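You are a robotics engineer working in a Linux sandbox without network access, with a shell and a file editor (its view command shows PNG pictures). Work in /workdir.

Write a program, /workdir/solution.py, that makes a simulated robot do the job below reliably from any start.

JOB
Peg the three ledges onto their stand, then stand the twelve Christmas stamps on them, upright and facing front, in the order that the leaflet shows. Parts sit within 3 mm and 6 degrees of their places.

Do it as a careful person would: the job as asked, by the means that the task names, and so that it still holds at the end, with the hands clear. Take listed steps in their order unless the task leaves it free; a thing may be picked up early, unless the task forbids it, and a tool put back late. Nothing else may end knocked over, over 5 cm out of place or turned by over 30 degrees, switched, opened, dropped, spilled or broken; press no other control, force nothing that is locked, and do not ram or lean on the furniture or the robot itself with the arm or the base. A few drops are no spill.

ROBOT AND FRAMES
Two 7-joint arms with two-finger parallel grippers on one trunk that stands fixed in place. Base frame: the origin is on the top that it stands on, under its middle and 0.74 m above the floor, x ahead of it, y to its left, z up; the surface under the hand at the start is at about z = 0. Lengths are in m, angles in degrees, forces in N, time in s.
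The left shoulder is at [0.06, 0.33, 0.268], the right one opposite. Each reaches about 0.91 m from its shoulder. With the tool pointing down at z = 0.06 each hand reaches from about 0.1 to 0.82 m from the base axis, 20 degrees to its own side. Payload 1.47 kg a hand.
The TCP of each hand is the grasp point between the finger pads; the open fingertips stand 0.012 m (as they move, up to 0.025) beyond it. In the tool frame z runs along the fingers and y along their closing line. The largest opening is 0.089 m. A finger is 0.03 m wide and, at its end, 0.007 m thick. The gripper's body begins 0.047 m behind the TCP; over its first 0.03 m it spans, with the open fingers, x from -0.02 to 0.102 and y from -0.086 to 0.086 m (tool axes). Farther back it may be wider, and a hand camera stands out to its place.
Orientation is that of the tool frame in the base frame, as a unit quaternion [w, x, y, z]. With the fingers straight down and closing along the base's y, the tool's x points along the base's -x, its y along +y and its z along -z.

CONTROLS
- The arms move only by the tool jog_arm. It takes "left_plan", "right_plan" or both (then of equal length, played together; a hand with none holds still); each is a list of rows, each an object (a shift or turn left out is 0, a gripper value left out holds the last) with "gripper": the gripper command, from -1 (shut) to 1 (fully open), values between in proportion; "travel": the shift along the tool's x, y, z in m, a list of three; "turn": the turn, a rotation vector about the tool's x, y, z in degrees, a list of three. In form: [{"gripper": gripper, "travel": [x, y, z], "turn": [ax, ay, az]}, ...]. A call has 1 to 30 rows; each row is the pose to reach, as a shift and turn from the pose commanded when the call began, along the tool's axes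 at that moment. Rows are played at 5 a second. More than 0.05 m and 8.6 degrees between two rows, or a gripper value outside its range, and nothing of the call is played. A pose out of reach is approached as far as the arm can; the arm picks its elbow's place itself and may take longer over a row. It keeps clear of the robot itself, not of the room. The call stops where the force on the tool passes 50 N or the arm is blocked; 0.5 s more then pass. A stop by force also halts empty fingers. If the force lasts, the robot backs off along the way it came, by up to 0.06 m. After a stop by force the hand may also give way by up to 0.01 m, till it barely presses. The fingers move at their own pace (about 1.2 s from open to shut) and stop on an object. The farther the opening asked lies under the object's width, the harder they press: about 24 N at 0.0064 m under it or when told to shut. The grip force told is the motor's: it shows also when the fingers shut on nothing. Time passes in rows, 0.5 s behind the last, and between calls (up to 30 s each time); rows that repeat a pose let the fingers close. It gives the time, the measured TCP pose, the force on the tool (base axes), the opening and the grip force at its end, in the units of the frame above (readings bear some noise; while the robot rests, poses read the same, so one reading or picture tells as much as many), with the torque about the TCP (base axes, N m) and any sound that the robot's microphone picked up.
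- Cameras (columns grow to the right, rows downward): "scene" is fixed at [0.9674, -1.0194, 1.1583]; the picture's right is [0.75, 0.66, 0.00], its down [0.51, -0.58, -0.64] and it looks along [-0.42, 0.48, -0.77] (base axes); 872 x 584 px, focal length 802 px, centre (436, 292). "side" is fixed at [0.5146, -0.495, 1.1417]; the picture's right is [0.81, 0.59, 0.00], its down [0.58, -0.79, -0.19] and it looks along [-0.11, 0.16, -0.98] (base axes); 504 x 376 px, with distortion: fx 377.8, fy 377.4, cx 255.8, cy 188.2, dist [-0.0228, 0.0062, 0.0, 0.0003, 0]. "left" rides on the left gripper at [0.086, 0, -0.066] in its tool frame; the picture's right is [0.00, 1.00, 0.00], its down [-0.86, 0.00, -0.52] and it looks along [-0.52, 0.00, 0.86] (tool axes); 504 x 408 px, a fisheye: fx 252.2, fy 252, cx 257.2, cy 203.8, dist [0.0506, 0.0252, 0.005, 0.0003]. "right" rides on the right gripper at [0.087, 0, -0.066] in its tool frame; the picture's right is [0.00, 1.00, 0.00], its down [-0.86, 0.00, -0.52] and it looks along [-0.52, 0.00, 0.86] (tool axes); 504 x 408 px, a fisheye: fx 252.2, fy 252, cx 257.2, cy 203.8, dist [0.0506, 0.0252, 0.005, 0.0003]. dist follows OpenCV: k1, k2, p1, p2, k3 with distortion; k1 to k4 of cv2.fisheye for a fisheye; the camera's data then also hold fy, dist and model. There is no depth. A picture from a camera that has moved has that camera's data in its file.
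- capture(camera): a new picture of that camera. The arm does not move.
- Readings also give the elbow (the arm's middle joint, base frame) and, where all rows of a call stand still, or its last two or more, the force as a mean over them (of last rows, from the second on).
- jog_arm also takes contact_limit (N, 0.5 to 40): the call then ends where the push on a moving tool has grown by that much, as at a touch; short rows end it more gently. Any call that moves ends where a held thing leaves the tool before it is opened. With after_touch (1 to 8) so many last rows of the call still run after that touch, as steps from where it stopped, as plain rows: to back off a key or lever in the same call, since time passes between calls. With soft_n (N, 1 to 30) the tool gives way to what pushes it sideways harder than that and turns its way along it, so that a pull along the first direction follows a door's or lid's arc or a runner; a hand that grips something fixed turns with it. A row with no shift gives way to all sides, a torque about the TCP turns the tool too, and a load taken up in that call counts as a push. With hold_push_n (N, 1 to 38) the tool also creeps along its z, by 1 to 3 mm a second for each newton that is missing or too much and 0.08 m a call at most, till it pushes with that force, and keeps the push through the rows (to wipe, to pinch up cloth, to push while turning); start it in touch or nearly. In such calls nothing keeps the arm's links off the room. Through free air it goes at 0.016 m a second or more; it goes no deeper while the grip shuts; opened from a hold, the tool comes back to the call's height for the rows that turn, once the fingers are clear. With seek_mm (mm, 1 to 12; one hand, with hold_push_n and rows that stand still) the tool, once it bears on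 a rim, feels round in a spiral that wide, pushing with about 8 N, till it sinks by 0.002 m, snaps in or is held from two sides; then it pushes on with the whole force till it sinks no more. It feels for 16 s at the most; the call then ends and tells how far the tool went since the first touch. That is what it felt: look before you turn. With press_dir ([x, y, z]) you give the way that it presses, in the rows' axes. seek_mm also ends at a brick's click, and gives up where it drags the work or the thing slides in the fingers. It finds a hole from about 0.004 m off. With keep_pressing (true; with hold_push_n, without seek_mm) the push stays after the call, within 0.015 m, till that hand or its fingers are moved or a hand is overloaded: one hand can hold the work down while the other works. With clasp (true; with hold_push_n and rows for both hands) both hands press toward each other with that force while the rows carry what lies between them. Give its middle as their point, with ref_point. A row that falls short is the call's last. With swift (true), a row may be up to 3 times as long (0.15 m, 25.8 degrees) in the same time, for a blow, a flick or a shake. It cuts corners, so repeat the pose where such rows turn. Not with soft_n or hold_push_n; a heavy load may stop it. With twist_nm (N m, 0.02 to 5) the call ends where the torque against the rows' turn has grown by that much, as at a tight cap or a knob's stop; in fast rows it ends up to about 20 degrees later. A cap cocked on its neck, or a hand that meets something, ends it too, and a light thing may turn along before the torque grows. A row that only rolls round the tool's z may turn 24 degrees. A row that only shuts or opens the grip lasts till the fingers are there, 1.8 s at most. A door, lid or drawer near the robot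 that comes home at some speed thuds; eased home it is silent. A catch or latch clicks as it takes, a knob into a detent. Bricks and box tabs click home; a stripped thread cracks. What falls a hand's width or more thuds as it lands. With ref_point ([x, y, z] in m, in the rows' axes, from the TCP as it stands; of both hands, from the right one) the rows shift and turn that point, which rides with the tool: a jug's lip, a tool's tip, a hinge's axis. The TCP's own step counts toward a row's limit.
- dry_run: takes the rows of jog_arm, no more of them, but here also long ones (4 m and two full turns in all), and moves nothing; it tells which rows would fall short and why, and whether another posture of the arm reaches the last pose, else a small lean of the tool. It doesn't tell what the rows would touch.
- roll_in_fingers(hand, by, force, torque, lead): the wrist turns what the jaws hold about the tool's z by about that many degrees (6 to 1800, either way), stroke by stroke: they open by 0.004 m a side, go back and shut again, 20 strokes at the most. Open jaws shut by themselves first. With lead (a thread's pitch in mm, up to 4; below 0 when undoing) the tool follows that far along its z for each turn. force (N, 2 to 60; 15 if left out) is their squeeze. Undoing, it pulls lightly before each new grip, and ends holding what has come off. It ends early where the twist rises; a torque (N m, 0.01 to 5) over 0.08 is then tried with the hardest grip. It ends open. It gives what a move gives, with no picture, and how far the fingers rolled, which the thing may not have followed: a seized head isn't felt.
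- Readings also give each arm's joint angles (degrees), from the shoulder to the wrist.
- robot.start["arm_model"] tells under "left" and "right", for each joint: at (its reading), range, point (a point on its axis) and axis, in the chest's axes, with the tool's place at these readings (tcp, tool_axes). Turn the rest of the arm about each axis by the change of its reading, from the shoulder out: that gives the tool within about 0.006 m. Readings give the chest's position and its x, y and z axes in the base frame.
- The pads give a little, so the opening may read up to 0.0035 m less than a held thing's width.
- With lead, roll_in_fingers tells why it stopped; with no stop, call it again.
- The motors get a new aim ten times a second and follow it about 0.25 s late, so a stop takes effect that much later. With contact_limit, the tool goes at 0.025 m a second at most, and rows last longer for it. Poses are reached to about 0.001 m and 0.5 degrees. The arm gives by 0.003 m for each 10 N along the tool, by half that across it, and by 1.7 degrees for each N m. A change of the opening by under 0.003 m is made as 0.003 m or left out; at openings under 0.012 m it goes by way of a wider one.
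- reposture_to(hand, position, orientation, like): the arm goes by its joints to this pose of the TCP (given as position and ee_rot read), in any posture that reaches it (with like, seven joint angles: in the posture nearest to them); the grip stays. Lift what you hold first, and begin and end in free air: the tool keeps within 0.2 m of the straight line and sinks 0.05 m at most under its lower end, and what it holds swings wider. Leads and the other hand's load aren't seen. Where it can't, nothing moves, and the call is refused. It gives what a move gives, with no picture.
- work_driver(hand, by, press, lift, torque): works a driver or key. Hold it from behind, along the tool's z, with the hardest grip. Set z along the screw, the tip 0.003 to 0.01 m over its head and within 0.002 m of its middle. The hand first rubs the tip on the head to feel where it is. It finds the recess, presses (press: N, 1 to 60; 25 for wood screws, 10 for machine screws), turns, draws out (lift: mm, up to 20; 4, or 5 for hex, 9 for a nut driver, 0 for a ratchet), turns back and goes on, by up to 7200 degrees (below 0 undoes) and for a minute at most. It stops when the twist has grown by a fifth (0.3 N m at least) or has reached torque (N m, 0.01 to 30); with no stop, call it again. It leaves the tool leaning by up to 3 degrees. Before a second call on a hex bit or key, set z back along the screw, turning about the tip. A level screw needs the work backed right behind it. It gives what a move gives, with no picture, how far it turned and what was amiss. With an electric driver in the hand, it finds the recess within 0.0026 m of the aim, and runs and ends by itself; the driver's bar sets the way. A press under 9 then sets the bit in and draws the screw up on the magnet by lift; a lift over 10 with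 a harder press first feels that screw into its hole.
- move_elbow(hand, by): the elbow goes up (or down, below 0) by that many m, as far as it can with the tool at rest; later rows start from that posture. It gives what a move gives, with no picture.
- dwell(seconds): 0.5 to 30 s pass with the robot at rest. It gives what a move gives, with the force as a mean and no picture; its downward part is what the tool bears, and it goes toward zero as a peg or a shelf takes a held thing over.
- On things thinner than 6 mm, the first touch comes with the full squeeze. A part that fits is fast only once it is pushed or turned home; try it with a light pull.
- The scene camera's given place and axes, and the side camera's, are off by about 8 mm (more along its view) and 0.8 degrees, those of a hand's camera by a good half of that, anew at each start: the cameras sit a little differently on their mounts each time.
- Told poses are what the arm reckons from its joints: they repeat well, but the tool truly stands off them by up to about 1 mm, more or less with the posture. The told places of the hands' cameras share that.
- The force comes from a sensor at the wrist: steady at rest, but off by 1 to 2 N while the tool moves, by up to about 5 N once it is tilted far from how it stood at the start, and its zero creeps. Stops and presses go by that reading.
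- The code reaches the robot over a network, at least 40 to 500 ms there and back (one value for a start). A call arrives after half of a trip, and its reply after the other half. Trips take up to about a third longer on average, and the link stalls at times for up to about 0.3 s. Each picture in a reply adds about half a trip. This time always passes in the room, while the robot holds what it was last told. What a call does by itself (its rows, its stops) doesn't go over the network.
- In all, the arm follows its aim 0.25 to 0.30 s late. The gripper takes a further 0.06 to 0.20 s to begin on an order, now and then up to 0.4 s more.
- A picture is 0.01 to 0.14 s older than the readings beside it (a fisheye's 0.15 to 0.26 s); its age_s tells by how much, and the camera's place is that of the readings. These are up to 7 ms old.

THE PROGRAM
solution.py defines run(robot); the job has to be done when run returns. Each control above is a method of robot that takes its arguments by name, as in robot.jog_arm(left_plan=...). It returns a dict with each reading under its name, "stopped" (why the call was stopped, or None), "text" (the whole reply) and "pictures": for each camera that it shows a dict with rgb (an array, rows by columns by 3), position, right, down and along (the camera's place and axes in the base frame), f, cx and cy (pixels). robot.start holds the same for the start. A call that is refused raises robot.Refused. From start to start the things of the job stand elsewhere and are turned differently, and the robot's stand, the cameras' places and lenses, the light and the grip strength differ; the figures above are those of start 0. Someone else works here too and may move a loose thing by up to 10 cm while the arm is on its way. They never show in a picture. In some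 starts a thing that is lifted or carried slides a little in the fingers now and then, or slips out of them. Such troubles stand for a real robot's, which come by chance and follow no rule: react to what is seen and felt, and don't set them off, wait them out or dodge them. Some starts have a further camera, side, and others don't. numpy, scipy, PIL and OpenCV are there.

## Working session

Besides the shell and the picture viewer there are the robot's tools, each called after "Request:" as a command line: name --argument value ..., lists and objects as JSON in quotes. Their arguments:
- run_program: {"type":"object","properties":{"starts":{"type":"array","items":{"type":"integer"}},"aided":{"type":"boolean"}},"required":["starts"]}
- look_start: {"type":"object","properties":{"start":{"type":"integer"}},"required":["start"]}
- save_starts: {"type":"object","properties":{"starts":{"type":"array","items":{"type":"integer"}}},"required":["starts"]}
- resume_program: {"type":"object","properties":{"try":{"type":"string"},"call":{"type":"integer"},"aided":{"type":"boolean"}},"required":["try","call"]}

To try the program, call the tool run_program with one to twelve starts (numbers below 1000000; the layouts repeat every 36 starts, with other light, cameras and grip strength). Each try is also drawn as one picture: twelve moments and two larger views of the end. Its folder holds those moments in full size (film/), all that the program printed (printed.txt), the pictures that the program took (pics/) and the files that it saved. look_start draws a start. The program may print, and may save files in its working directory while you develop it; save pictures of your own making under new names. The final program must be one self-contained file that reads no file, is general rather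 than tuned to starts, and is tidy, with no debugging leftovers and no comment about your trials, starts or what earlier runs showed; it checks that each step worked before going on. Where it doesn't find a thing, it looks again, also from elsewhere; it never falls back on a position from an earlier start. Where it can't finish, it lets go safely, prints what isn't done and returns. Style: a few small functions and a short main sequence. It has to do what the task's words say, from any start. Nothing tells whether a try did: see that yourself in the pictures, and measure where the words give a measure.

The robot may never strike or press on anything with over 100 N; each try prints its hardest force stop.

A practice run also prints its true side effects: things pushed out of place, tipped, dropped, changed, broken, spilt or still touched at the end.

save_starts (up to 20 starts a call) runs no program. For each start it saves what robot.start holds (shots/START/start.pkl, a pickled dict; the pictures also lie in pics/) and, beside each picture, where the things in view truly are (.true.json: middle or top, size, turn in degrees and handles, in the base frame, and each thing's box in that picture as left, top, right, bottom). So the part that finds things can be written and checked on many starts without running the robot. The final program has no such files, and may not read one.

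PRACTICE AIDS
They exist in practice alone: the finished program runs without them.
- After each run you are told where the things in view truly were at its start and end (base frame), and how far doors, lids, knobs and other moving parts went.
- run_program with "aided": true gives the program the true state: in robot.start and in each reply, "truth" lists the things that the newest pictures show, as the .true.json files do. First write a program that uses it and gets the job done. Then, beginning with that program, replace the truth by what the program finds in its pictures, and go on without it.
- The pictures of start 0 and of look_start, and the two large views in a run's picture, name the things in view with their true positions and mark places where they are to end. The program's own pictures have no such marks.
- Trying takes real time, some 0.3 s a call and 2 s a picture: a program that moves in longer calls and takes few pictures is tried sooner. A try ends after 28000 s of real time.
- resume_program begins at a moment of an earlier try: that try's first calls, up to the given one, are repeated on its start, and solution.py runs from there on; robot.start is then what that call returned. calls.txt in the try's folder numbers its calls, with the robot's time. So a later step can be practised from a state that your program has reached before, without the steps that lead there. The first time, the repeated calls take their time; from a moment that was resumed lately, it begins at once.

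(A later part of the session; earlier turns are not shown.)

View /workdir/runs/034_start84/film.png

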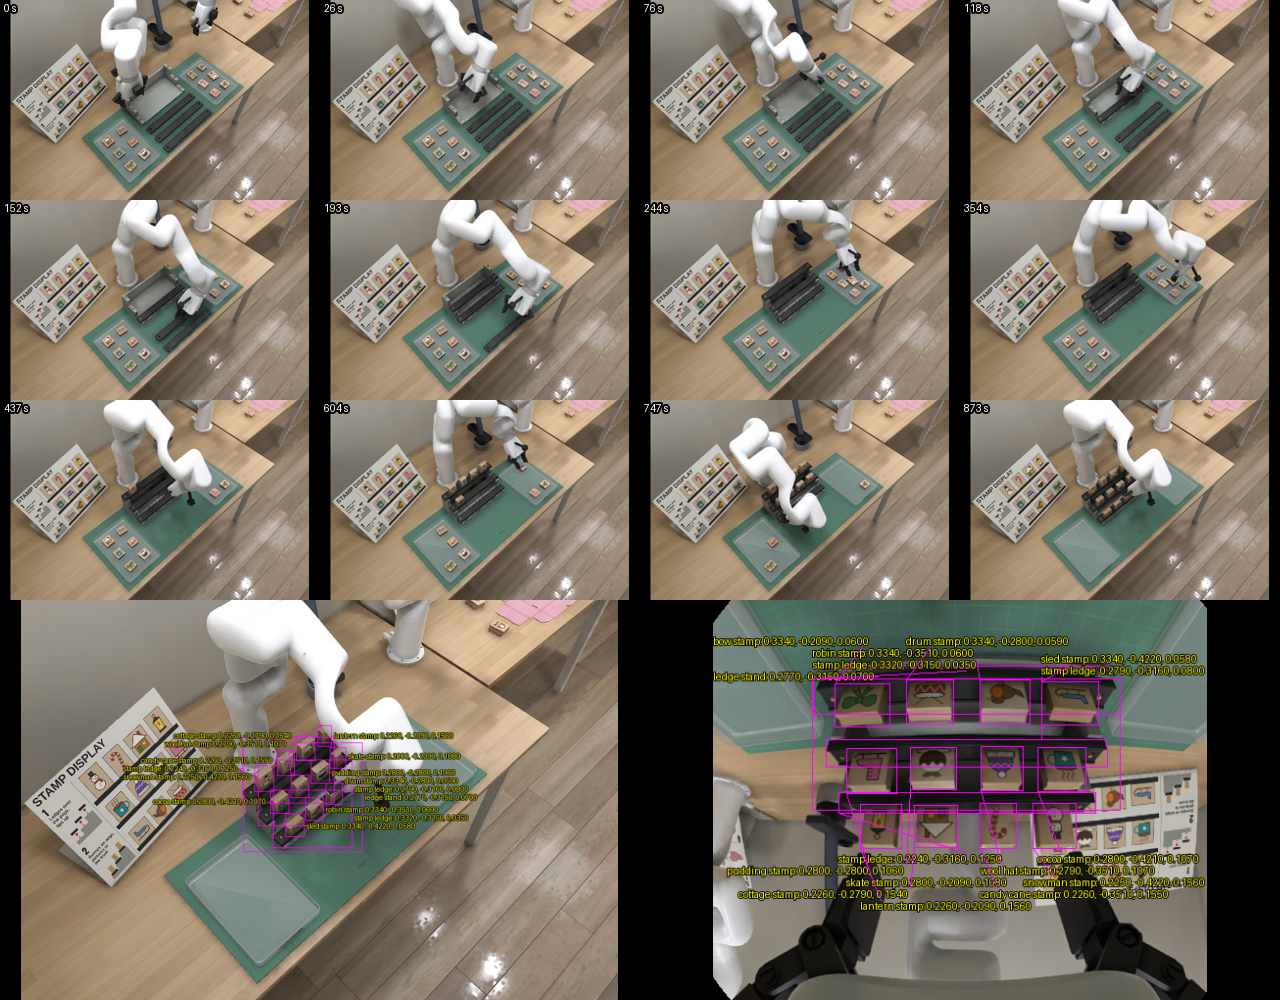

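```bash
cd /workdir && cp solution.py tmp/solution_034.py && rm -rf src_034 && cp -r src src_034 && ls runs/034_start84 | head -20 && cat runs/034_start*/printed.txt | head -50 && sed -n 1,420p solution.py
```

```text
calls.txt
film
film.png
pics
printed.txt
solution.py
stand_stamp stamp 1 of row 1: it has moved
stand_stamp stamp 4 of row 3: stopped in row 12 (right hand): the held thing left the tool; the commanded pose is now the measured one
stand_stamp stamp 2 of row 1: stopped in row 4 (right hand): the held thing left the tool; the commanded pose is now the measured one
stand_stamp stamp 2 of row 1: it has moved
stand_stamp stamp 1 of row 1: stopped in row 12 (right hand): the held thing left the tool; the commanded pose is now the measured one
stand_stamp stamp 3 of row 1: it has moved
peg_ledge 0: the ledge has moved
stand_stamp stamp 1 of row 1: it has slid in the fingers
peg_ledge 1: stopped in row 3 (right hand): the held thing left the tool; the commanded pose is now the measured one
stand_stamp stamp 2 of row 1: it has moved
"""Pegs three ledges onto their stand and stands twelve stamps on them in the leaflet's order.

The right arm does the work, guided by the camera on its hand; the left one only helps to turn a ledge over.
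Lengths are in m, angles in degrees.
"""
import contextlib
import itertools

import cv2
import numpy as np
from scipy.optimize import least_squares
from scipy.spatial.transform import Rotation

X, Y, Z = np.eye(3)
inv = np.linalg.inv

FULL_OPENING = 0.0888
MAT, TRAY_FLOOR = 0.007, 0.011
STEPS = [(-0.053, 0.117), (0.001, 0.072), (0.055, 0.027)]  # x and z in the stand's frame, top row first
PEG_Y, PEG_TIP = 0.15, 0.0135
LEDGE = np.array([0.036, 0.328, 0.015])
LEDGE_FLOOR = 0.012
TRAY_WALLS = [wall for side in (-1, 1)
              for wall in (((side * 0.1445, 0), (0.003, 0.202)), ((0, side * 0.0995), (0.292, 0.003)))]
THICKNESS, SPACING = 0.024, 0.071  # of a stamp, and from stamp to stamp on a ledge
BAR_LENGTH, BAR_PITCH, DRAWN_SCALE = 0.302, 0.085, 1.3  # the ledges and stamps as the leaflet draws them


class Trouble(Exception):
    """A step did not work out."""


# ---------------------------------------------------------------- poses (4 x 4) and boxes

def shift(*offset):
    pose = np.eye(4)
    pose[:3, 3] = np.ravel(offset)
    return pose


def turn(axis, degrees=1.0):
    pose = np.eye(4)
    pose[:3, :3] = cv2.Rodrigues(np.radians(degrees) * np.asarray(axis, float))[0]
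    return pose


def nudge(change):
    """The pose for three shifts in mm and three turns in degrees."""
    return shift(np.asarray(change[:3]) / 1000) @ turn(change[3:])


def tool(x, y, z, heading=0, tilt=0):
    """A hand pose with the camera toward `heading` and the fingers leaning that way by `tilt`."""
    return shift(x, y, z) @ turn(Z, heading) @ turn(Y, -tilt) @ turn(X, 180)


def apply(pose, points):
    return np.asarray(points) @ pose[:3, :3].T + pose[:3, 3]


def turn_of(pose):
    return Rotation.from_matrix(pose[:3, :3]).as_rotvec(degrees=True)


def heading_of(pose):
    return np.degrees(np.arctan2(-pose[0, 1], pose[1, 1]))


def near(a, b, length, degrees=180):
    way = inv(a) @ b
    return np.linalg.norm(way[:3, 3]) < length and np.linalg.norm(turn_of(way)) <= degrees


def raised(pose, height):
    return shift(0, 0, height) @ pose


def box_points(low, high, count):
    return np.array(list(itertools.product(*np.linspace(low, high, count).T)))


def clearance(points, boxes):
    """The least distance from points to boxes, given as (pose, size); below zero inside one."""
    beyond = np.array([abs(apply(inv(pose), points)) - np.divide(size, 2) for pose, size in boxes])
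    return (np.linalg.norm(beyond.clip(0), axis=-1) + beyond.max(-1).clip(None, 0)).min()


# ---------------------------------------------------------------- the arm

def finger_reach(opening):
    """How far the fingertips stand beyond the TCP."""
    return np.sqrt(0.055 ** 2 - (opening / 2 - 0.009) ** 2) - 0.03


def pinch(width, *place):
    """The hand pose that puts the fingertips, shut to `width`, at a place given as for `tool`."""
    return tool(*place) @ shift(0, 0, -finger_reach(width))


def hand_points(opening, width):
    """Points (tool frame) of the fingers as they shut to `width`, the gripper's body, the camera and the wrist."""
    tip, side = finger_reach(width), opening / 2
    half = np.vstack([box_points((-0.015, width / 2, tip - 0.03), (0.015, side + 0.007, tip), 7),
                      box_points((-0.008, side, tip - 0.04), (0.008, side + 0.0145, tip - 0.01), 5),
                      box_points((-0.015, side, tip - 0.055), (0.015, side + 0.017, tip - 0.04), 3),
                      box_points((-0.015, side, -0.047), (0.015, side + 0.027, tip - 0.055), 3),
                      box_points((-0.02, 0, -0.077), (0.02, side + 0.042, -0.047), 3),
                      box_points((0.02, 0, -0.1), (0.102, 0.03, -0.047), 3),
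                      box_points((-0.065, 0, -0.25), (0.045, 0.045, -0.1), 4)])
    return np.vstack([half, half * [1, -1, 1]])


class Arm:
    LOW = np.array([-130, -50, -45, 20, -150, 15, -168.])
    HIGH = np.array([130, 100, 45, 171, 150, 160, 168.])

    def __init__(self, robot, hand):
        self.robot, self.hand = robot, hand
        self.model = robot.start["arm_model"][hand]
        self.chest = shift(robot.start["chest position"])
        self.chest[:3, :3] = np.transpose(robot.start["chest axes"])
        self.read(robot.start)
        self.aim = self.pose

    def read(self, reply):
        self.pose = shift(reply[self.hand + "_position"])
        self.pose[:3, :3] = Rotation.from_quat(np.roll(reply[self.hand + "_ee_rot"], -1)).as_matrix()
        self.opening = reply[self.hand + "_opening"]
        self.joints = np.array(reply[self.hand + "_joint angles"])
        self.load = -reply[self.hand + "_wrist_force"][2]
        return reply["stopped"]

    def forward(self, joints):
        pose = self.chest
        for angle, at, point, axis in zip(joints, *(self.model[key] for key in ("at", "point", "axis"))):
            pose = pose @ shift(point) @ turn(axis, angle - at) @ shift(np.negative(point))
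        end = shift(self.model["tcp"])
        end[:3, :3] = np.transpose(self.model["tool_axes"])
        return pose @ end

    def posture(self, pose):
        """Joint angles for a pose, elbow up and well within the limits, or None."""
        def miss(joints):
            error = inv(pose) @ self.forward(joints)
            return np.r_[error[:3, 3] * 1000, turn_of(error) * 5, joints[2] * 0.005]

        reach = apply(pose, [0, 0, -0.25]) - apply(self.chest, self.model["point"][0])
        swivel = np.degrees(np.arctan2(reach[1], reach[0]))
        twist = swivel - heading_of(pose @ turn(X, 180))
        for bend in (0, -np.copysign(90, twist)):
            seed = np.clip([swivel, 10, 0, 130, bend, 60, twist - bend], self.LOW + 1, self.HIGH - 1)
            fit = least_squares(miss, seed, bounds=(self.LOW, self.HIGH), max_nfev=60)
            if np.linalg.norm(fit.fun[:6]) < 1:
                return fit.x
        return None

    def reaches(self, *poses):
        return all(self.posture(pose) is not None for pose in poses)

    def swing(self, pose, joints):
        """Goes by the joints to a pose in free air."""
        quaternion = np.roll(Rotation.from_matrix(pose[:3, :3]).as_quat(), 1)
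        stopped = self.read(self.robot.reposture_to(hand=self.hand, position=pose[:3, 3].tolist(),
                                                    orientation=quaternion.tolist(), like=joints.tolist()))
        self.aim = self.pose if stopped else pose
        if stopped:
            raise Trouble(stopped)

    def go(self, pose, opening=None, step=0.025, rest=0, **options):
        """Goes straight to a pose, or with contact_limit as far as a touch."""
        share = 0
        while share < 1:
            way = inv(self.aim) @ pose
            travel, swivel = way[:3, 3], turn_of(way)
            count = int(max(np.linalg.norm(travel) / step, np.linalg.norm(swivel) / 8)) + 1
            shares = np.arange(1, min(count, 30 - rest) + 1) / count
            share = shares[-1]
            grip = {} if opening is None else {"gripper": min(2 * float(opening) / FULL_OPENING - 1, 1)}
            rows = [{"travel": (travel * part).tolist(), "turn": (swivel * part).tolist(), **grip}
                    for part in [*shares, *[share] * rest]]
            stopped = self.read(self.robot.jog_arm(**{self.hand + "_plan": rows}, **options))
            if stopped and "row's line" in stopped:
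                self.aim = self.aim @ shift(travel * ((inv(self.aim) @ self.pose)[:3, 3] @ travel) / (travel @ travel))
                return
            if stopped:
                self.aim = self.pose
                raise Trouble(stopped)
            self.aim = self.aim @ shift(travel * share) @ turn(swivel * share)

    def feel(self, pose, limit, slack):
        """Goes gently toward a pose, past brief touches; tells whether it got within `slack` of it."""
        for _ in range(6):
            before = self.pose
            self.go(pose, step=0.0025, contact_limit=limit)
            if near(self.pose, pose, slack) or near(self.pose, before, 0.0005):
                break
        return near(self.pose, pose, slack)

    def grip(self, opening):
        self.go(self.aim, opening, rest=3)


# ---------------------------------------------------------------- pictures

class View:
    """A picture of the fisheye on the hand; `mount` corrects the told pose of the camera."""

    def __init__(self, picture, mount):
        self.rgb = picture["rgb"].astype(np.float32)
        self.focus = np.array([picture["f"], picture["fy"]])
        self.centre = np.array([picture["cx"], picture["cy"]])
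        self.lens = np.r_[picture["dist"][::-1], 1]
        self.told = shift(picture["position"])
        self.told[:3, :3] = Rotation.from_matrix(np.transpose([picture[k] for k in ("right", "down", "along")])).as_matrix()
        self.pose = self.told @ mount

    def pixels(self, points):
        local = apply(inv(self.pose), points)
        off = np.hypot(local[..., :1], local[..., 1:2]) + 1e-9
        angle = np.arctan2(off, local[..., 2:])
        return local[..., :2] / off * angle * np.polyval(self.lens, angle ** 2) * self.focus + self.centre

    def rays(self, pixels):
        flat = (pixels - self.centre) / self.focus
        angle = off = np.linalg.norm(flat, axis=-1, keepdims=True) + 1e-9
        for _ in range(15):
            angle = off / np.polyval(self.lens, angle ** 2)
        return np.concatenate([flat / off * np.sin(angle), np.cos(angle)], -1)

    def on_level(self, pixels, z):
        """The points at that height which these pixels show."""
        eye, ways = self.pose[:3, 3], self.rays(pixels) @ self.pose[:3, :3].T
        return eye + ways * (z - eye[2]) / ways[..., 2:]

    def faces(self, pose):
        """Whether the xy plane of a pose is turned well toward the camera."""
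        eye = apply(inv(pose), self.pose[:3, 3])
        return eye[2] > 0.4 * np.linalg.norm(eye)

    def colours(self, points):
        """The colours at a grid of points, and where the open fingers leave them in sight."""
        u, v = np.moveaxis(self.pixels(points).astype(np.float32), -1, 0)
        side = abs(u - self.centre[0])
        seen = (side < 242) & (v > 3) & (v < 390) & ((v < 250) | (side < 75))
        return cv2.remap(self.rgb, u, v, cv2.INTER_LINEAR, borderMode=cv2.BORDER_REPLICATE), seen


def grid(pose, size, cell):
    """Points on the xy plane of a pose: rows run along its x, columns along its y."""
    x, y = (np.arange(-half, half + 1) * cell for half in np.round(np.divide(size, 2 * cell)))
    return apply(pose, np.stack(np.broadcast_arrays(x[:, None], y, 0.0), -1))


def blurred(values, sigma):
    return cv2.GaussianBlur(values, (0, 0), sigma)


def warmth(colours):
    """High on wood, in any light."""
    return (colours[..., 0] - colours[..., 2]) / (colours[..., 0] + colours[..., 2] + 10)


def pallor(colours):
    """Low on the mat and on wood, high where a clear tray veils the mat."""
    return colours.min(-1) / (colours.max(-1) + 10)


def greenness(colours):
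    return (colours[..., 1] - colours[..., 0]) / (colours[..., 1] + colours[..., 0] + 10)


def darkness(colours):
    return -np.log(colours.max(-1) + 8)


def patches(mask, least):
    """The outlines, as (row, column) points, of what is at least that many cells wide in a mask."""
    mask = cv2.morphologyEx(mask.astype(np.uint8), cv2.MORPH_OPEN, np.ones((least, least)))
    return [outline[:, 0, ::-1] for outline in cv2.findContours(mask, cv2.RETR_EXTERNAL, cv2.CHAIN_APPROX_NONE)[0]]


def search(chart_at, pose, reach, cell, turns):
    """The pose that scores best among the shifts and turns of `pose` in its xy plane, and its score."""
    found = []
    for angle in turns:
        frame = pose @ turn(Z, angle)
        chart = chart_at(frame, 2 * reach, cell)
        best = np.unravel_index(chart.argmax(), chart.shape) - (np.array(chart.shape) - 1) / 2
        found.append((frame @ shift(*best * cell, 0), chart.max()))
    return max(found, key=lambda result: result[1])


def marks_in(views, feature, marks, enough):
    """Charts for `search`: the share of the marks, given as (middle, size), at which `feature` stands out."""
    def relief(view, frame, span, cell, size):
        half = np.round(np.divide(size, 2 * cell)).astype(int)
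        rim = half + round(0.01 / cell)
        colours, seen = view.colours(grid(frame, span + 2 * cell * rim, cell))
        values = (feature(colours) - blurred(feature(colours), 0.005 / cell)) * seen
        return cv2.blur(values, 2 * half[::-1] + 1)[rim[0]:-rim[0], rim[1]:-rim[1]]

    return lambda frame, span, cell: np.mean(
        [np.tanh(sum(relief(view, frame @ shift(middle), span, cell, size) for view in views) / enough)
         for middle, size in marks], 0)


def find_mount(views, faces):
    """The correction of the camera's pose with which all views put the stamps' prints at the same places."""
    plane = grid(faces, (0.4, 0.9), 0.001)
    sift, features, pairs = cv2.SIFT_create(contrastThreshold=0.02), [], []
    for view in views:
        colours, seen = view.colours(plane)
        keys, looks = sift.detectAndCompute(colours.mean(2).astype(np.uint8), seen.astype(np.uint8))
        points = apply(faces, [(key.pt[1] / 1000 - 0.2, key.pt[0] / 1000 - 0.45, 0) for key in keys])
        features.append((view.told, points, view.rays(view.pixels(points)), looks))
    for (told_a, at_a, rays_a, looks_a), (told_b, at_b, rays_b, looks_b) in itertools.combinations(features, 2):
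        for best, second in cv2.BFMatcher().knnMatch(looks_a, looks_b, k=2):
            a, b = best.queryIdx, best.trainIdx
            if best.distance < 0.7 * second.distance and np.linalg.norm(at_a[a] - at_b[b]) < 0.02:
                pairs.append(((told_a, told_b), (rays_a[a], rays_b[b])))
    if len(pairs) < 60:
        raise Trouble("the pictures share too few features to set the camera by")
    told, rays = map(np.array, zip(*pairs))

    def gaps(change):
        poses = told @ nudge(change)
        eyes, ways = poses[..., :3, 3], (poses[..., :3, :3] @ rays[..., None])[..., 0]
        hits = eyes + ways * (faces[2, 3] - eyes[..., 2:]) / ways[..., 2:]
        return 1000 * (hits[:, 0] - hits[:, 1]).ravel()

    change = np.zeros(6)
    for scale in (2, 1, 0.3):
        change = least_squares(gaps, change, loss="cauchy", f_scale=scale).x
    return nudge(change)


# ---------------------------------------------------------------- finding things

FLAT, HELD, LOOSE = (0, 1, 5), (0, 1, 2, 4), range(6)  # how a stamp can move: lying, in the fingers, astray
ALL_ROUND = range(0, 360, 15)
SPOT = (0.006, 0.006)
HOLES = [((0, y, LEDGE_FLOOR), SPOT) for y in (-PEG_Y, PEG_Y)]


def pegs(pegged):
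    """Marks amid what shows of the pegs, in the rows that are known to be bare (False) or to bear a ledge (True)."""
    return [((STEPS[row][0], y, STEPS[row][1] + (0.011 if state else 0.0075)), SPOT)
            for row, state in pegged.items() for y in (-PEG_Y, PEG_Y)]


def find_stand(views, guess, pegged):
    """The stand's pose from its wooden pegs, or None. Close to the guess, some of them may be hidden."""
    chart_at = marks_in(views, warmth, pegs(pegged), 0.05 * len(views))
    for reach, swivel, least in ((0.006, 1, 0.6), (0.15, 15, 0.6), (0.006, 1, 0.38)):
        pose, _ = search(chart_at, guess, reach, 0.0015, range(-swivel, swivel + 1))
        pose, score = search(chart_at, pose, 0.003, 0.0003, np.arange(-1, 1.1, 0.1))
        if score > least:
            return pose
    return None


def find_tray(views, guess):
    """The pose of a clear tray, which is pale up to its rim; or None."""
    inside, outside = (marks_in(views, pallor, [((*np.add(middle, np.sign(middle) * offset), 0.033), np.multiply(size, 0.8))
                                                for middle, size in TRAY_WALLS], 0.05) for offset in (-0.0015, 0.0045))
    pose, score = search(lambda *where: inside(*where) - outside(*where), guess, 0.14, 0.0015, range(-12, 13))
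    return pose if score > 0.8 else None


def find_holes(view):
    """The pixels at which a view is darker than all round them."""
    dark, ring = blurred(darkness(view.rgb), 1), abs(np.hypot(*np.mgrid[-6:7, -6:7]) - 6) < 0.6
    return [outline.mean(0)[::-1] for outline in patches(dark > cv2.dilate(dark, ring.astype(np.uint8)) + 0.5, 1)]


def find_ledges(view, middle):
    """The poses (of the underside, y along it) of loose ledges, from their holes, whose gap also tells the height."""
    holes, eye, ledges = [view.on_level(hole, MAT) for hole in find_holes(view)], view.pose[:3, 3], []
    for right, left in itertools.combinations(sorted(holes, key=lambda hole: hole[1]), 2):
        x, y, z = eye + ((left + right) / 2 - eye) * 2 * PEG_Y / np.linalg.norm(left - right) - Z * LEDGE_FLOOR
        heading = np.degrees(np.arctan2(right[0] - left[0], left[1] - right[1]))
        pose = shift(x, y, z if z > MAT + 0.005 else MAT) @ turn(Z, heading)
        if MAT - 0.005 < z < 0.15 and near(pose, middle, 0.25, 60):
            pose, score = search(marks_in([view], darkness, HOLES, 1), pose, 0.002, 0.0003, np.arange(-0.5, 0.6, 0.1))
            between = blurred(view.colours(grid(raised(pose, LEDGE_FLOOR), (0.02, 0.28), 0.001))[0], 2)
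            if score > 0.2 and np.ptp(greenness(between)) < 0.12 and np.ptp(darkness(between), axis=0).mean() < 0.25:
                ledges.append(pose)
    return ledges


def shows_tip(view, peg):
    """Whether the tip of a peg shows in the hole of a dark ledge."""
    red = view.colours(grid(peg, (0.024, 0.024), 0.001))[0][..., 0]
    off = np.hypot(*np.mgrid[-12:13, -12:13])
    return np.percentile(red[(off > 9) & (off < 12)], 90) < 0.65 * np.median(red[off < 3])


def find_leaflet(view):
    """The pose of the middle one of the three bars on the leaflet (x down the sheet), or None."""
    guess = view.pose @ turn(X, 15) @ shift(0, 0, 0.27) @ turn(Z, -90) @ turn(X, 180)
    points = grid(np.eye(4), (0.45, 0.8), 0.001)
    colours, seen = view.colours(apply(guess, points))
    grey, ends = colours.max(2), []
    for outline in patches(seen & (grey < 0.55 * cv2.morphologyEx(grey, cv2.MORPH_CLOSE, np.ones((25, 25)))), 4):
        sides = cv2.minAreaRect(outline)[1]
        if max(sides) > 150 and min(sides) < 22:
            rows, columns = outline.T
            line = np.polyfit(columns, rows, 1)
            ends.append([(np.polyval(line, column), column, 0) for column in (columns.min() - 0.5, columns.max() + 0.5)])
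    if len(ends) != 3:
        return None
    pixels = view.pixels(apply(guess, points[0, 0] + np.reshape(sorted(ends), (6, 3)) / 1000))
    drawn = [(x * BAR_PITCH, y * BAR_LENGTH / 2, 0) for x in (-1, 0, 1) for y in (-1, 1)]
    fit = least_squares(lambda change: (view.pixels(apply(guess @ nudge(change), drawn)) - pixels).ravel(), np.zeros(6))
    return guess @ nudge(fit.x) if abs(fit.fun).max() < 2 else None


def read_leaflet(view, sheet):
    """The stamps that are drawn on the bars, row by row from the top left."""
    stamps = []
```

```bash
cd /workdir && sed -n 420,760p solution.py
```

```text
    stamps = []
    for row in range(3):
        points = grid(shift((row - 1) * BAR_PITCH - 0.043, 0, 0), (0.078, BAR_LENGTH), 0.0005)
        tan = blurred(warmth(view.colours(apply(sheet, points))[0]), 1)
        corners = [(points[tuple(outline.min(0))], points[tuple(outline.max(0))])
                   for outline in patches(tan > np.percentile(tan, 20) + 0.07, 7)]
        tiles = sorted((c for c in corners if min((c[1] - c[0])[:2]) > 0.03), key=lambda c: c[0][1])
        for column, (low, high) in enumerate(tiles):
            drawn = sheet @ shift((low + high) / 2) @ np.diag([DRAWN_SCALE] * 3 + [1])
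            stamps.append(Stamp(row, column, (high - low)[:2] / DRAWN_SCALE, (view, drawn)))
    return stamps


def shades(view, pose, size, cell):
    """What stays of a print under other light: the fine changes of its brightness and its hues."""
    colours = view.colours(grid(pose, size, cell))[0]
    red, green, blue = np.moveaxis(blurred(np.log(colours + 0.3 * colours.mean() + 1), 1), -1, 0)
    values = np.dstack([(red + green + blue) / 3, (red - green) / 2, (green - blue) / 2])
    return values - blurred(values, 3)


class Stamp:
    """Its pose is that of its face: x down the picture, y to the picture's right, z out of it."""

    def __init__(self, row, column, size, sample):
        self.row, self.column, self.size = row, column, size
        self.sample = sample  # a view, and the pose at which it shows the print
        self.pose, self.stands = None, False

    def __str__(self):
        return f"stamp {self.column + 1} of row {self.row + 1}"

    def box(self):
        return self.pose @ shift(0, 0, -THICKNESS / 2), (*self.size, THICKNESS)

    def place(self, stand):
        x, z = STEPS[self.row]
        foot = stand @ shift(x, (self.column - 1.5) * SPACING, z + LEDGE_FLOOR)
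        return foot @ shift(THICKNESS / 2, 0, self.size[0] / 2) @ turn(Y, 90)

    def wood(self):
        """The warmth of the wood around its print."""
        view, pose = self.sample
        return np.median(warmth(view.colours(grid(pose, self.size - 0.005, 0.001))[0][:, [0, -1]]))

    def scan(self, view, guess, reach, turns):
        """The rough pose in the plane of `guess` at which a view is most like its print, and the score."""
        def chart_at(frame, span, cell):
            return cv2.matchTemplate(shades(view, frame, self.size - 0.008 + span, cell), sample, cv2.TM_CCOEFF_NORMED)

        sample = shades(*self.sample, self.size - 0.008, 0.0015)
        return search(chart_at, guess, reach, 0.0015, turns)

    def align(self, views, pose, free, cell=0.001):
        """Fits the pose to views in the `free` ones of its six freedoms; also gives the likeness (up to 1)."""
        def look(views, pose):
            prints = np.array([shades(view, pose, self.size - 0.008, cell) for view in views])
            prints = (prints - prints.mean((1, 2), keepdims=True)).reshape(len(views), -1)
            return (prints / (np.linalg.norm(prints, axis=1, keepdims=True) + 1e-9)).ravel()

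        steps, sample = np.eye(6)[list(free)] * 600 * cell, look(self.sample[:1] * len(views), self.sample[1])
        for _ in range(30):
            slopes = np.transpose([look(views, pose @ nudge(step)) - look(views, pose @ nudge(-step)) for step in steps]) / 2
            change = np.linalg.lstsq(slopes, sample - look(views, pose), rcond=None)[0] @ steps
            pose = pose @ nudge(change.clip(-3, 3))
            if abs(change).max() < 0.03:
                break
        return pose, look(views, pose) @ sample / len(views)

    def seek(self, view, guess, reach, turns, free):
        """The pose of its face in a view, in or near the plane of `guess`; or None."""
        pose, likeness = self.align([view], self.scan(view, guess, reach, turns)[0], free)
        return pose if likeness > 0.75 else None

    def spot(self, views, point):
        """Its likeliest pose near a point, whichever way it faces, and the likeness."""
        fits = []
        for view in views:
            toward = shift(point)
            toward[:3, :3] = Rotation.align_vectors(view.pose[:3, 3] - point, Z)[0].as_matrix()
            scans = [self.scan(view, toward @ shift(0, 0, 0.021) @ turn(Z, angle) @ turn(Y, lean), 0.04, ALL_ROUND)
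                     for lean, step in ((0, 360), (30, 60), (50, 20)) for angle in range(0, 360, step)]
            for pose, _ in sorted(scans, key=lambda scan: scan[1])[-8:]:
                pose = self.align([view], pose, LOOSE)[0]
                fits.append(self.align([other for other in views if other is view or other.faces(pose)], pose, LOOSE))
        return max(fits, key=lambda fit: fit[1])


def find_lumps(view, least, stamps):
    """The outlines, in pixels, of stamp-sized things of at least that warmth, other than these stamps."""
    mask = (blurred(warmth(view.rgb), 1.5) > least).astype(np.uint8)
    for pose, size in (stamp.box() for stamp in stamps if stamp.pose is not None):
        corners = view.pixels(apply(pose, box_points(-np.divide(size, 1.8), np.divide(size, 1.8), 2)))
        cv2.fillConvexPoly(mask, cv2.convexHull(corners.astype(np.int32)), 0)
    return [outline[:, ::-1] for outline in patches(mask, 9) if 20 < np.ptp(outline, axis=0).max() < 130]


def find_back(view, stamp, level):
    """The pose of a stamp that lies with its red rubber up at about that pose, or None."""
    red = blurred(warmth(view.colours(grid(level, (0.12, 0.12), 0.001))[0]), 1) > stamp.wood() + 0.1
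    for outline in patches(red, 3):
        middle, sides, angle = cv2.minAreaRect(outline)
        if min(sides) > 15 and max(sides) > 30 and cv2.contourArea(outline) > 0.8 * np.prod(sides):
            crosswise = (sides[0] > sides[1]) != (stamp.size[0] > stamp.size[1])
            return level @ shift(*np.divide(middle, 1000) - 0.06, -THICKNESS) @ turn(Z, angle + 90 * crosswise) @ turn(X, 180)
    return None


# ---------------------------------------------------------------- the bench

# Hand poses to look from, in the frame of the stand (x to its front) as it was first seen.
FRONT, MIDDLE, ATOP = tool(0.12, 0, 0.24, 0, -36), tool(0.2, 0, 0.2), tool(0.03, 0, 0.25, 0, -10)
ACROSS = {-1: tool(0.05, -0.08, 0.18, -90, 30), 1: tool(0.06, 0.09, 0.18, 90, 25)}
OVER = {-1: [tool(0.16, -0.26, 0.16, -60, 15), tool(0.18, -0.26, 0.16, 50, 10), tool(0.14, -0.28, 0.16, 0, 15)],
        0: [MIDDLE, raised(MIDDLE, 0.08), shift(0.06, 0, 0.05) @ MIDDLE],
        1: [tool(0.22, 0.28, 0.16, -40, -15), tool(0.14, 0.28, 0.16, 0, 15)]}  # the two trays and the mat between
PARKED = tool(0.36, 0.5, 0.34, -135)  # the left hand, out of the way
AT_LEAFLET = [tool(-0.1, -0.33, 0.27, 20, -48), tool(-0.08, -0.36, 0.28, 10, -42), tool(-0.06, -0.28, 0.28, 25, -48)]


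class Bench:
    """The arms, and what is known of the things on the table."""

    def __init__(self, robot):
        self.robot, self.arm, self.left = robot, Arm(robot, "right"), Arm(robot, "left")
        self.mount = np.eye(4)
        self.table = self.stand = shift(0.29, -0.275, 0)  # where the search for the stand begins
        self.pegged = dict.fromkeys(range(3), False)
        self.leaflet, self.trays, self.stamps = None, {}, []
        self.ledges, self.laid = [], []  # the loose ledges, and where some are known to lie right side up
        self.tare, self.trail = 0, []  # the empty hand's load, and its way since it took hold of something
        self.missed = None  # the hand's pose at the last grasp, if that failed

    def steps(self):
        return [(self.stand @ shift((x - 0.054) / 2, 0, 0), (x + 0.106, 0.328, 2 * z + 0.03)) for x, z in STEPS]

    def boxes(self, but=None):
        boxes = self.steps()
        boxes += [(tray @ shift(*middle, 0), (*size, 0.066)) for tray in self.trays.values() for middle, size in TRAY_WALLS]
        boxes += [(raised(ledge, LEDGE[2] / 2), LEDGE) for ledge in self.ledges if ledge is not but]
        boxes += [stamp.box() for stamp in self.stamps if stamp.pose is not None and stamp is not but]
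        return boxes + ([] if self.leaflet is None else [(self.leaflet @ shift(-0.03, -0.055, 0), (0.3, 0.42, 0.01))])

    def room(self, hand, opening, width=None, but=None):
        """How far a hand at that pose, as it shuts to `width`, is from the mat and all but one of the things."""
        points = apply(hand, hand_points(opening, width or opening))
        return min(clearance(points, self.boxes(but)), points[:, 2].min() - MAT)

    def travel(self, pose):
        """Swings to a pose in free air, by way of a higher point if the direct way is not clear."""
        arm = self.arm
        ends = min(self.room(arm.forward(arm.joints), arm.opening), max(self.room(pose, arm.opening), 0.002))
        detours = [[], *([self.table @ tool(0.2, y, 0.22)] for y in (0, -0.2, 0.2))]
        detours += [[raised(arm.aim, 0.06), *via, raised(pose, 0.06)] for via in detours]
        for least, via in itertools.product((0.025, 0.01), detours):
            route = [(stop, arm.posture(stop)) for stop in (*via, pose)]
            if all(joints is not None for _, joints in route):
                legs = itertools.pairwise([arm.joints, *(joints for _, joints in route)])
                way = [arm.forward(joints) for leg in legs for joints in np.linspace(*leg, 12)]
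                if min(self.room(hand, arm.opening) for hand in way) > min(least, ends - 0.002):
                    with contextlib.suppress(self.robot.Refused):
                        return [arm.swing(*stop) for stop in route]
        raise Trouble("the hand has no clear way")

    def look(self, place=None):
        """A picture from where the hand is, or with open fingers from another place."""
        if place is not None:
            self.travel(place)
            self.arm.go(self.arm.aim, FULL_OPENING, rest=2)
        return View(self.robot.capture(camera="right")["pictures"]["right"], self.mount)

    def take(self, hand, width):
        """Goes down to a pose and shuts the fingers on something of that width."""
        self.tare, self.missed = self.arm.load, hand
        if not self.arm.feel(hand, 4, 0.003):
            raise Trouble("the fingers met something on their way down")
        self.arm.grip(0)
        if abs(self.arm.opening - width) > 0.003:
            raise Trouble("the fingers did not get the right hold")
        self.trail, self.missed = [self.arm.aim], None

    def carry(self, pose, **options):
        self.arm.go(pose, **options)
        if self.arm.opening < 0.002:
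            raise Trouble("it slipped out of the fingers")
        if not near(self.arm.pose, pose, 0.006):
            raise Trouble("it met something on its way")
        self.trail.append(pose)

    def lift(self, height):
        self.carry(raised(self.arm.aim, height), step=0.015)
        if self.arm.load > self.tare + 2.5:
            raise Trouble("something else hangs on it")

    def set_in(self, pose, rim, tries, limit):
        """Lowers what is held past a rim of that height till it bears; `tries` are shifts aside, each with its slack."""
        arm = self.arm
        for aside, slack in tries:
            aim = shift(*aside, 0) @ pose
            arm.go(raised(aim, rim + 0.005), step=0.01)
            if arm.feel(raised(aim, -0.007), limit, 0.007 + slack):
                if arm.pose[2, 3] < aim[2, 3] - 0.005:
                    raise Trouble("there is nothing under it")
                return
            arm.go(raised(arm.aim, 0.004))
        raise Trouble("it does not go down into its place")

    def put_down(self, pose):
        """Lowers what is held onto the mat and lets go."""
        self.trail = [pose]
        self.carry(raised(pose, 0.03))
        self.arm.feel(raised(pose, -0.004), 2, 0.008)
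        self.let_go(Z * 0.06)

    def let_go(self, away, margin=0.01):
        """Opens the fingers a little and draws them back."""
        self.trail = []
        self.arm.grip(self.arm.opening + margin)
        self.arm.go(shift(away) @ self.arm.aim, step=0.015, rest=3)

    def back_off(self):
        """Puts back what the hand holds where it took it, and lifts the hand clear."""
        arm = self.arm
        with contextlib.suppress(Trouble):
            arm.go(arm.aim, rest=4)
            if self.trail and arm.opening > 0.002:
                for pose in self.trail[:0:-1]:
                    arm.go(raised(pose, 0.02))
                arm.feel(self.trail[0], 4, 0.003)
        self.let_go(Z * 0.06)


# ---------------------------------------------------------------- looking round

def first(results, trouble):
    """The first result that is not None."""
    for result in results:
        if result is not None:
            return result
    raise Trouble(trouble)


def glance_at_stand(bench):
    """The stand's rough pose, and the picture from its front that shows it."""
    for offset in ((0, 0, 0), (0, 0, 0.06), (0, 0.12, 0.06), (0, -0.12, 0.06)):
        view = bench.look(bench.stand @ shift(offset) @ FRONT)
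        stand = find_stand([view], bench.stand, bench.pegged)
        if stand is not None:
            return stand, view
    raise Trouble("the stand was not found")


def measure_stand(bench):
    """Notes the stand's exact pose from a close look at each of its ends, and gives these pictures."""
    for _ in range(3):
        views = {side: bench.look(bench.stand @ ACROSS[side]) for side in (1, -1)}
        stand = find_stand(views.values(), bench.stand, bench.pegged)
        if stand is not None and near(stand, bench.stand, 0.02):
            bench.stand = stand
            return views
        bench.stand = glance_at_stand(bench)[0]
    raise Trouble("the stand's pegs were not found")


def read_order(bench, place):
    view = bench.look(bench.table @ place)
    bench.leaflet = find_leaflet(view)
    stamps = [] if bench.leaflet is None else read_leaflet(view, bench.leaflet)
    return stamps if [stamp.row for stamp in stamps] == [0] * 4 + [1] * 4 + [2] * 4 else None


def survey(bench):
    """Finds the stand, sets the camera by a round of pictures, and reads the leaflet."""
    bench.table = bench.stand = glance_at_stand(bench)[0]
    views = {side: [bench.look(bench.table @ place) for place in (ACROSS[side], *OVER[side])] for side in (1, -1)}
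    bench.mount = find_mount(views[1] + views[-1], bench.table @ shift(0.12, 0, TRAY_FLOOR + THICKNESS))
    bench.stamps = first((read_order(bench, place) for place in AT_LEAFLET), "the leaflet could not be read")
    for side, (_, *over) in views.items():
        for view in over:
            view.pose = view.told @ bench.mount
        note_area(bench, side, over)
    measure_stand(bench)
    bench.laid = note_ledges(bench, 3)


def on_floor(bench, pose):
    """The pose of a stamp that lies face up there, in a tray or on the mat."""
    in_tray = any(all(abs((inv(tray) @ pose)[:2, 3]) < (0.14, 0.095)) for tray in bench.trays.values())
    return shift(*pose[:2, 3], (TRAY_FLOOR if in_tray else MAT) + THICKNESS) @ turn(Z, heading_of(pose))


def note_area(bench, side, views):
    """Notes the tray on that side of the table (none in the middle), and the stamps that lie face up there."""
    middle = bench.table @ shift(0.12, side * 0.3, 0)
    tray = find_tray(views, middle) if side else None
    if tray is not None:
        bench.trays[side] = tray
    for view, stamp in itertools.product(views, bench.stamps):
        pose = None if stamp.stands else stamp.seek(view, on_floor(bench, middle), 0.2, ALL_ROUND, FLAT)
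        if pose is not None:
            stamp.pose = stamp.align([view], on_floor(bench, pose), FLAT)[0]


def note_ledges(bench, count):
    """Notes and gives the loose ledges, the highest and rearmost first; looks again till that many are found."""
    ledges = []
    for place in (*OVER[0], FRONT, ATOP):
        for ledge in find_ledges(bench.look(bench.table @ place), bench.table @ shift(0.1, 0, 0)):
            rests = min(ledge[2, 3], clearance([ledge[:3, 3]], bench.steps())) < 0.03
            if rests and not any(near(ledge, other, 0.012) for other in ledges):
                ledges.append(ledge)
        if len(ledges) >= count:
            break
    if not ledges:
        raise Trouble("no ledge was found")
    bench.ledges = sorted(ledges, key=lambda ledge: (-ledge[2, 3], ledge[0, 3]))
    return bench.ledges


def examine(bench, stamp, point):
    """The stamp's pose from close looks at a point from several sides, or None."""
    views = []
    for heading in (0, 70, -70, 140, -140):
        place = tool(*point, heading, -10) @ shift(0.013, 0, -0.097)
        if bench.room(place, FULL_OPENING) > 0.01 and bench.arm.reaches(place):
            views.append(bench.look(place))
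            pose, likeness = stamp.spot(views, point) if len(views) > 1 else (None, 0)
            if likeness > 0.95:
                break
    if len(views) < 2:
        return None
    if likeness < 0.85:
        pose = find_back(views[0], stamp, on_floor(bench, shift(point)))
    elif near(pose, on_floor(bench, pose), 0.005, 10):
        pose = stamp.align(views, on_floor(bench, pose), FLAT)[0]
    return pose


def strays(bench, stamp, views):
    """The places on the mat or the stand, front ones first, of wooden things other than the known stamps."""
    points = []
```

```bash
cd /workdir && sed -n 760,1070p solution.py
```

```text
    points = []
    for view in views:
        for outline in find_lumps(view, stamp.wood() - 0.05, bench.stamps):
            ray = view.on_level((outline.min(0) + outline.max(0)) / 2, np.arange(0.19, 0.02, -0.004)[:, None])
            point = next((point for point in ray if clearance([point], bench.steps()) < 0.01), ray[-1])
            x, y, _ = apply(inv(bench.table), point)
            if -0.08 < x < 0.3 and abs(y) < 0.42 and all(np.linalg.norm(point - other) > 0.03 for other in points):
                points.append(point)
    return sorted(points, key=lambda point: -point[0])


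def hunt(bench, stamp):
    """Looks over the table till the stamp is found, however it lies."""
    views = []
    for side in sorted(OVER, key=lambda side: abs((inv(bench.table) @ bench.arm.pose)[1, 3] - side * 0.3)):
        views += [bench.look(bench.table @ place) for place in OVER[side]]
        note_area(bench, side, views[-len(OVER[side]):])
        if stamp.pose is not None:
            stamp.pose = examine(bench, stamp, stamp.box()[0][:3, 3])
        if stamp.pose is not None:
            return
    stamp.pose = first((examine(bench, stamp, point) for point in strays(bench, stamp, views)), "it was not found")


# ---------------------------------------------------------------- the ledges

LEDGE_GRASP = pinch(LEDGE[0], 0, -0.01, 0.011, -90, 40)
PEG_TRIES = [(aside, 0.003) for aside in ((0, 0), (-0.0015, 0), (0.0015, 0), (0, -0.0015), (0, 0.0015))]


def take_lip(bench, ledge):
    """Takes a ledge by a lip, be it level or leaning back; gives that grasp, or None if it has no lip on top."""
    arm = bench.arm
    for lean, lip in ((0, 0.0165), (35, -0.0165))[:1 if ledge[2, 3] == MAT else 2]:
        grasp = pinch(0.018, lip, 0, 0, -90)
        hand = raised(ledge, LEDGE_FLOOR) @ turn(Y, lean) @ grasp
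        if not arm.reaches(hand, hand @ shift(0, 0, -0.07)):
            continue
        bench.travel(hand @ shift(0, 0, -0.07))
        arm.go(hand @ shift(0, 0, -0.025), 0.018, rest=5)
        arm.feel(hand @ shift(0, 0, 0.008), 3, 0.003)
        arm.grip(0)
        if arm.opening > 0.002:
            bench.trail = [arm.aim]
            return raised(grasp, LEDGE_FLOOR)
        bench.let_go(hand[:3, 2] * -0.07)
    return None


def turn_over(bench, ledge, slot):
    """Takes a ledge by its sides; over the slot, the left hand rolls it by half a turn and hands it back."""
    left, grasp, aloft = bench.left, pinch(LEDGE[0], 0, 0, 0.006, -90), raised(slot, 0.17)
    parked, end = (left.aim, left.joints), aloft @ shift(0, 0.13, LEDGE[2] / 2) @ turn(X, 90)
    bench.arm.go(raised(ledge @ grasp, 0.025), LEDGE[0] + 0.006, rest=5)
    bench.take(ledge @ grasp, LEDGE[0])
    bench.lift(0.01)
    bench.carry(aloft @ grasp)
    try:
        left.go(end @ shift(0, 0, -0.08), 0.05)
        left.feel(end, 6, 0.003)
        left.grip(0)
        if left.opening < 0.01:
            raise Trouble("the left hand did not get it")
        bench.let_go(Z * 0.04)
        for angle in (-90, -180):
            left.go(end @ turn(Z, angle))
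        bench.take(aloft @ grasp, LEDGE[0])
    finally:
        left.grip(0.05)
        left.go(left.aim @ shift(0, 0, -0.08))
        left.swing(*parked)
    bench.put_down(slot @ grasp)


def lay_out(bench, ledge):
    """Lays a ledge right side up where the mat is most free."""
    body = box_points(-LEDGE / 2, LEDGE / 2, 5)
    slot = max((bench.table @ shift(x, 0, MAT) for x in np.arange(0.125, 0.27, 0.005)),
               key=lambda slot: clearance(apply(slot, body), bench.boxes(ledge)))
    grasp = take_lip(bench, ledge)
    if grasp is None:
        return turn_over(bench, ledge, slot)
    bench.carry(shift(0.005, 0, 0.025) @ bench.arm.aim, step=0.01)
    bench.carry(raised(slot, ledge[2, 3] + 0.025) @ grasp)
    bench.put_down(slot @ grasp)
    bench.laid.append(slot)


def choose_ledge(bench, count):
    """The rearmost ledge with room for the fingers, and the opening for it; any that lie astray are laid out first."""
    for _ in range(5):
        ledges = note_ledges(bench, count)
        astray = [ledge for ledge in ledges if not any(near(ledge, laid, 0.005, 3) for laid in bench.laid)]
        for ledge, opening in itertools.product(ledges, LEDGE[0] + np.array([0.014, 0.007])):
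            if not astray and bench.room(ledge @ LEDGE_GRASP, opening, LEDGE[0], ledge) > 0.001:
                bench.laid = [other for other in ledges if other is not ledge]
                return ledge, opening
        lay_out(bench, (astray or ledges)[0])
    raise Trouble("no ledge comes to lie flat and free")


def pick_ledge(bench, ledge, opening):
    hand = ledge @ LEDGE_GRASP
    bench.travel(raised(hand, 0.1))
    bench.arm.go(raised(hand, 0.025), opening, rest=4)
    if not shows(bench.look(), darkness, HOLES[0], 1, ledge, 0.003):
        raise Trouble("the ledge has moved")
    bench.take(hand, LEDGE[0])
    if not shows(bench.look(), darkness, HOLES[0], 1, ledge, 0.003):
        raise Trouble("the ledge has moved")


def shows(view, feature, mark, enough, pose, reach):
    """Whether a mark of the thing at that pose is within reach of its place."""
    found, score = search(marks_in([view], feature, [mark], enough), pose, 2 * reach, 0.0004, [0])
    return score > 0.25 and near(found, pose, reach)


def peg_ledge(bench, row):
    arm, (x, z) = bench.arm, STEPS[row]
    pick_ledge(bench, *choose_ledge(bench, row + 1))
    seat = bench.stand @ shift(x, 0, z) @ LEDGE_GRASP
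    bench.lift(0.02)
    bench.carry(bench.stand @ shift(0.135, 0, MAT + 0.02) @ LEDGE_GRASP, contact_limit=6)
    bench.carry(raised(arm.aim, seat[2, 3] + 0.03 - arm.aim[2, 3]))
    bench.carry(shift(0.054, 0, 0.03) @ seat, rest=3)
    view = bench.look()
    if not shows(view, darkness, HOLES[0], 1, arm.pose @ inv(LEDGE_GRASP), 0.008):
        raise Trouble("the ledge has slid in the fingers")
    if not shows(view, warmth, pegs({row: False})[0], 0.1, bench.stand, 0.007):
        raise Trouble("the stand has moved")
    bench.carry(raised(seat, 0.023), step=0.015)
    bench.set_in(seat, PEG_TIP + 0.003, PEG_TRIES, 5)
    bench.let_go(Z * 0.05)
    arm.go(shift(0.1 - x, 0, 0) @ arm.aim)


def ledge_is_on(bench, row):
    bench.pegged[row] = True
    views, (x, z) = measure_stand(bench), STEPS[row]
    bench.pegged[row] = all(shows_tip(view, bench.stand @ shift(x, side * PEG_Y, z + PEG_TIP)) for side, view in views.items())
    return bench.pegged[row]


# ---------------------------------------------------------------- the stamps

LIP_TRIES = [((x, 0), slack) for slack in (0.001, 0.002) for x in (0, -0.002, 0.002)]
# Ways to move a stamp: the fingers' tilt from its face, and how far from lying flat it is set down.
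MOVES = [(0, 0), (20, 0), (-20, 0), (45, 0), (70, 25), (90, 35), (110, 90), (135, 90), (155, 100)]


def standing_grasp(stamp):
    """The hold by the sides, from the front and above, with which a stamp is stood on its ledge."""
    height, width = stamp.size
    return pinch(width, height / 2 - 0.0196, 0, -0.0115, 0, 45)


def above(hand, height):
    """A pose over a grasp, in the plane between the fingers."""
    return shift((Z - hand[:3, 1] * hand[2, 1]) * height) @ hand


def can_take(bench, stamp, hand, opening, width):
    """Whether a grasp has room, is in reach, and is not by the sides at which the last one failed."""
    if bench.missed is not None and near(hand, bench.missed, 0.03) and abs(hand[:3, 1] @ bench.missed[:3, 1]) > 0.9:
        return False
    way = [above(hand, height) for height in (0, 0.02, 0.045, 0.07)]
    return (abs(hand[2, 1]) < 0.45 and all(bench.room(pose, opening, width, stamp) > 0.001 for pose in way)
            and bench.arm.reaches(way[0], way[-1]))


def confirm(stamp, view):
    pose = stamp.seek(view, stamp.pose, 0.005, [0], FLAT)
    if pose is None or not near(pose, stamp.pose, 0.006, 6):
        raise Trouble("it has moved")
    stamp.pose = pose


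def pick_stamp(bench, stamp, grasp, width, opening):
    """Takes hold of a stamp, after a last look at its print if the hand comes from that side."""
    bench.arm.grip(opening)
    bench.travel(above(stamp.pose @ grasp, 0.07))
    bench.arm.go(above(stamp.pose @ grasp, 0.03), rest=3)
    if grasp[2, 2] < -0.5:
        confirm(stamp, bench.look())
    bench.arm.go(above(stamp.pose @ grasp, 0.025))
    bench.take(stamp.pose @ grasp, width)


def free_spot(bench, stamp, grasp, lean):
    """The hand pose at which this grasp sets the stamp down on the mat with room to take it again, or None."""
    corners = box_points((*-stamp.size / 2, -THICKNESS), (*stamp.size / 2, 0), 2)
    for y, heading in itertools.product((0, -0.08, 0.08), (0, 45, -45, 90, -90)):
        flat = on_floor(bench, bench.table @ shift(0.2, y, 0) @ turn(Z, heading - heading_of(grasp @ turn(X, 180))))
        pose = flat @ turn(grasp[:3, 1], -lean)
        hand = raised(pose @ grasp, MAT - apply(pose, corners)[:, 2].min())
        if can_take(bench, stamp, hand, 0.075, 0.04) and (lean >= 90 or is_ready(bench, stamp, flat, 0.075)):
            return hand
    return None


def plan_move(bench, stamp):
    """A grasp that has room at the stamp, its width and opening, and the hand pose to set the stamp down at."""
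    for (tilt, lean), margin, quarter in itertools.product(MOVES, (0.016, 0.006), range(4)):
        width = stamp.size[1 - quarter % 2]
        grasp = pinch(width, 0, 0, -THICKNESS / 2, 90 * quarter, tilt) @ shift(0, 0, -0.0035)
        if can_take(bench, stamp, stamp.pose @ grasp, width + margin, width):
            hand = free_spot(bench, stamp, grasp, lean)
            if hand is not None:
                return grasp, width, width + margin, hand
    raise Trouble("the fingers have no room at it")


def bring_out(bench, stamp):
    """Moves a stamp that the standing grasp cannot take to the free mat, and turns its face upward."""
    grasp, width, opening, hand = plan_move(bench, stamp)
    pick_stamp(bench, stamp, grasp, width, opening)
    stamp.pose, pose = None, hand @ inv(grasp)
    bench.lift(0.07)
    bench.travel(raised(hand, 0.07))
    bench.put_down(hand)
    stamp.pose = pose if pose[2, 2] < 0.5 else examine(bench, stamp, apply(pose, -Z * THICKNESS / 2))


def is_ready(bench, stamp, pose, opening):
    """Whether the standing grasp can take the stamp at that pose."""
    return (near(pose, on_floor(bench, pose), 0.001, 1) and abs(heading_of(pose)) < 100
            and can_take(bench, stamp, pose @ standing_grasp(stamp), opening, stamp.size[1]))


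def make_ready(bench, stamp):
    """Finds the stamp and moves it till the standing grasp can take it; gives the opening for that."""
    for _ in range(5):
        if stamp.pose is None:
            hunt(bench, stamp)
        for opening in stamp.size[1] + np.array([0.016, 0.008]):
            if is_ready(bench, stamp, stamp.pose, opening):
                return opening
        bring_out(bench, stamp)
    raise Trouble("it does not come to lie flat and free")


def stand_stamp(bench, stamp):
    arm, place, opening = bench.arm, stamp.place(bench.stand), make_ready(bench, stamp)
    pick_stamp(bench, stamp, standing_grasp(stamp), stamp.size[1], opening)
    view = bench.look()
    confirm(stamp, view)
    held, grasp = Stamp(stamp.row, stamp.column, stamp.size, (view, stamp.pose)), inv(stamp.pose) @ arm.pose
    bench.lift(0.06)
    bench.carry(tool(*arm.aim[:3, 3], heading_of(stamp.pose), 15))
    for y in (np.clip((inv(bench.stand) @ arm.aim)[1, 3], -0.17, 0.17), (inv(bench.stand) @ place)[1, 3]):
        bench.carry(bench.stand @ tool(0.16, y, 0.1, 0, 15))
    for offset, guard in (((-0.03, 0, 0.06), {}), ((-0.014, 0, 0), {"contact_limit": 6})):
        bench.carry(place @ shift(offset) @ grasp, rest=2, **guard)
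        view = bench.look()
        pose = held.seek(view, arm.pose @ inv(grasp), 0.008, [0], HELD)
        if pose is None or not near(arm.pose, pose @ standing_grasp(stamp), 0.015, 12):
            raise Trouble("it has slid in the fingers")
        grasp = inv(held.align([view], pose, HELD, 0.0004)[0]) @ arm.pose
    bench.set_in(place @ grasp, LEDGE[2] - LEDGE_FLOOR, LIP_TRIES, 2)
    bench.let_go(arm.aim[:3, 2] * -0.05)
    arm.go(arm.aim @ shift(0, 0, -0.05))


def stamp_is_on(bench, stamp):
    stand, view = glance_at_stand(bench)
    if not near(stand, bench.stand, 0.006, 2):
        bench.stand = stand
        measure_stand(bench)
    for other in bench.stamps:
        if other.stands or other is stamp:
            place = other.place(bench.stand)
            pose = other.seek(view, place, 0.006, [0], (1, 2))
            other.stands = pose is not None and near(pose, place, 0.008)
            other.pose = place if other.stands else None
    return stamp.stands


# ---------------------------------------------------------------- the job

def persist(bench, step, is_done, thing, attempts):
    """Tries a step till its check holds; after trouble, the hand is first made safe."""
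    for _ in range(attempts):
        try:
            step(bench, thing)
        except (Trouble, bench.robot.Refused) as trouble:
            print(f"{step.__name__} {thing}: {trouble}")
            bench.back_off()
        if is_done(bench, thing):
            return True
    return False


def run(robot):
    bench = Bench(robot)
    try:
        bench.left.go(PARKED, step=0.04)
        survey(bench)
        for row in (2, 1, 0):
            if not persist(bench, peg_ledge, ledge_is_on, row, 5):
                raise Trouble(f"ledge {row + 1} is not on its pegs")
        bench.ledges = []
        for stamp in bench.stamps * 2:
            if not stamp.stands:
                persist(bench, stand_stamp, stamp_is_on, stamp, 3)
    except (Trouble, robot.Refused) as trouble:
        print(f"Stopped: {trouble}")
    left_over = [str(stamp) for stamp in bench.stamps if not stamp.stands]
    if left_over:
        print("Not done:", ", ".join(left_over))
```

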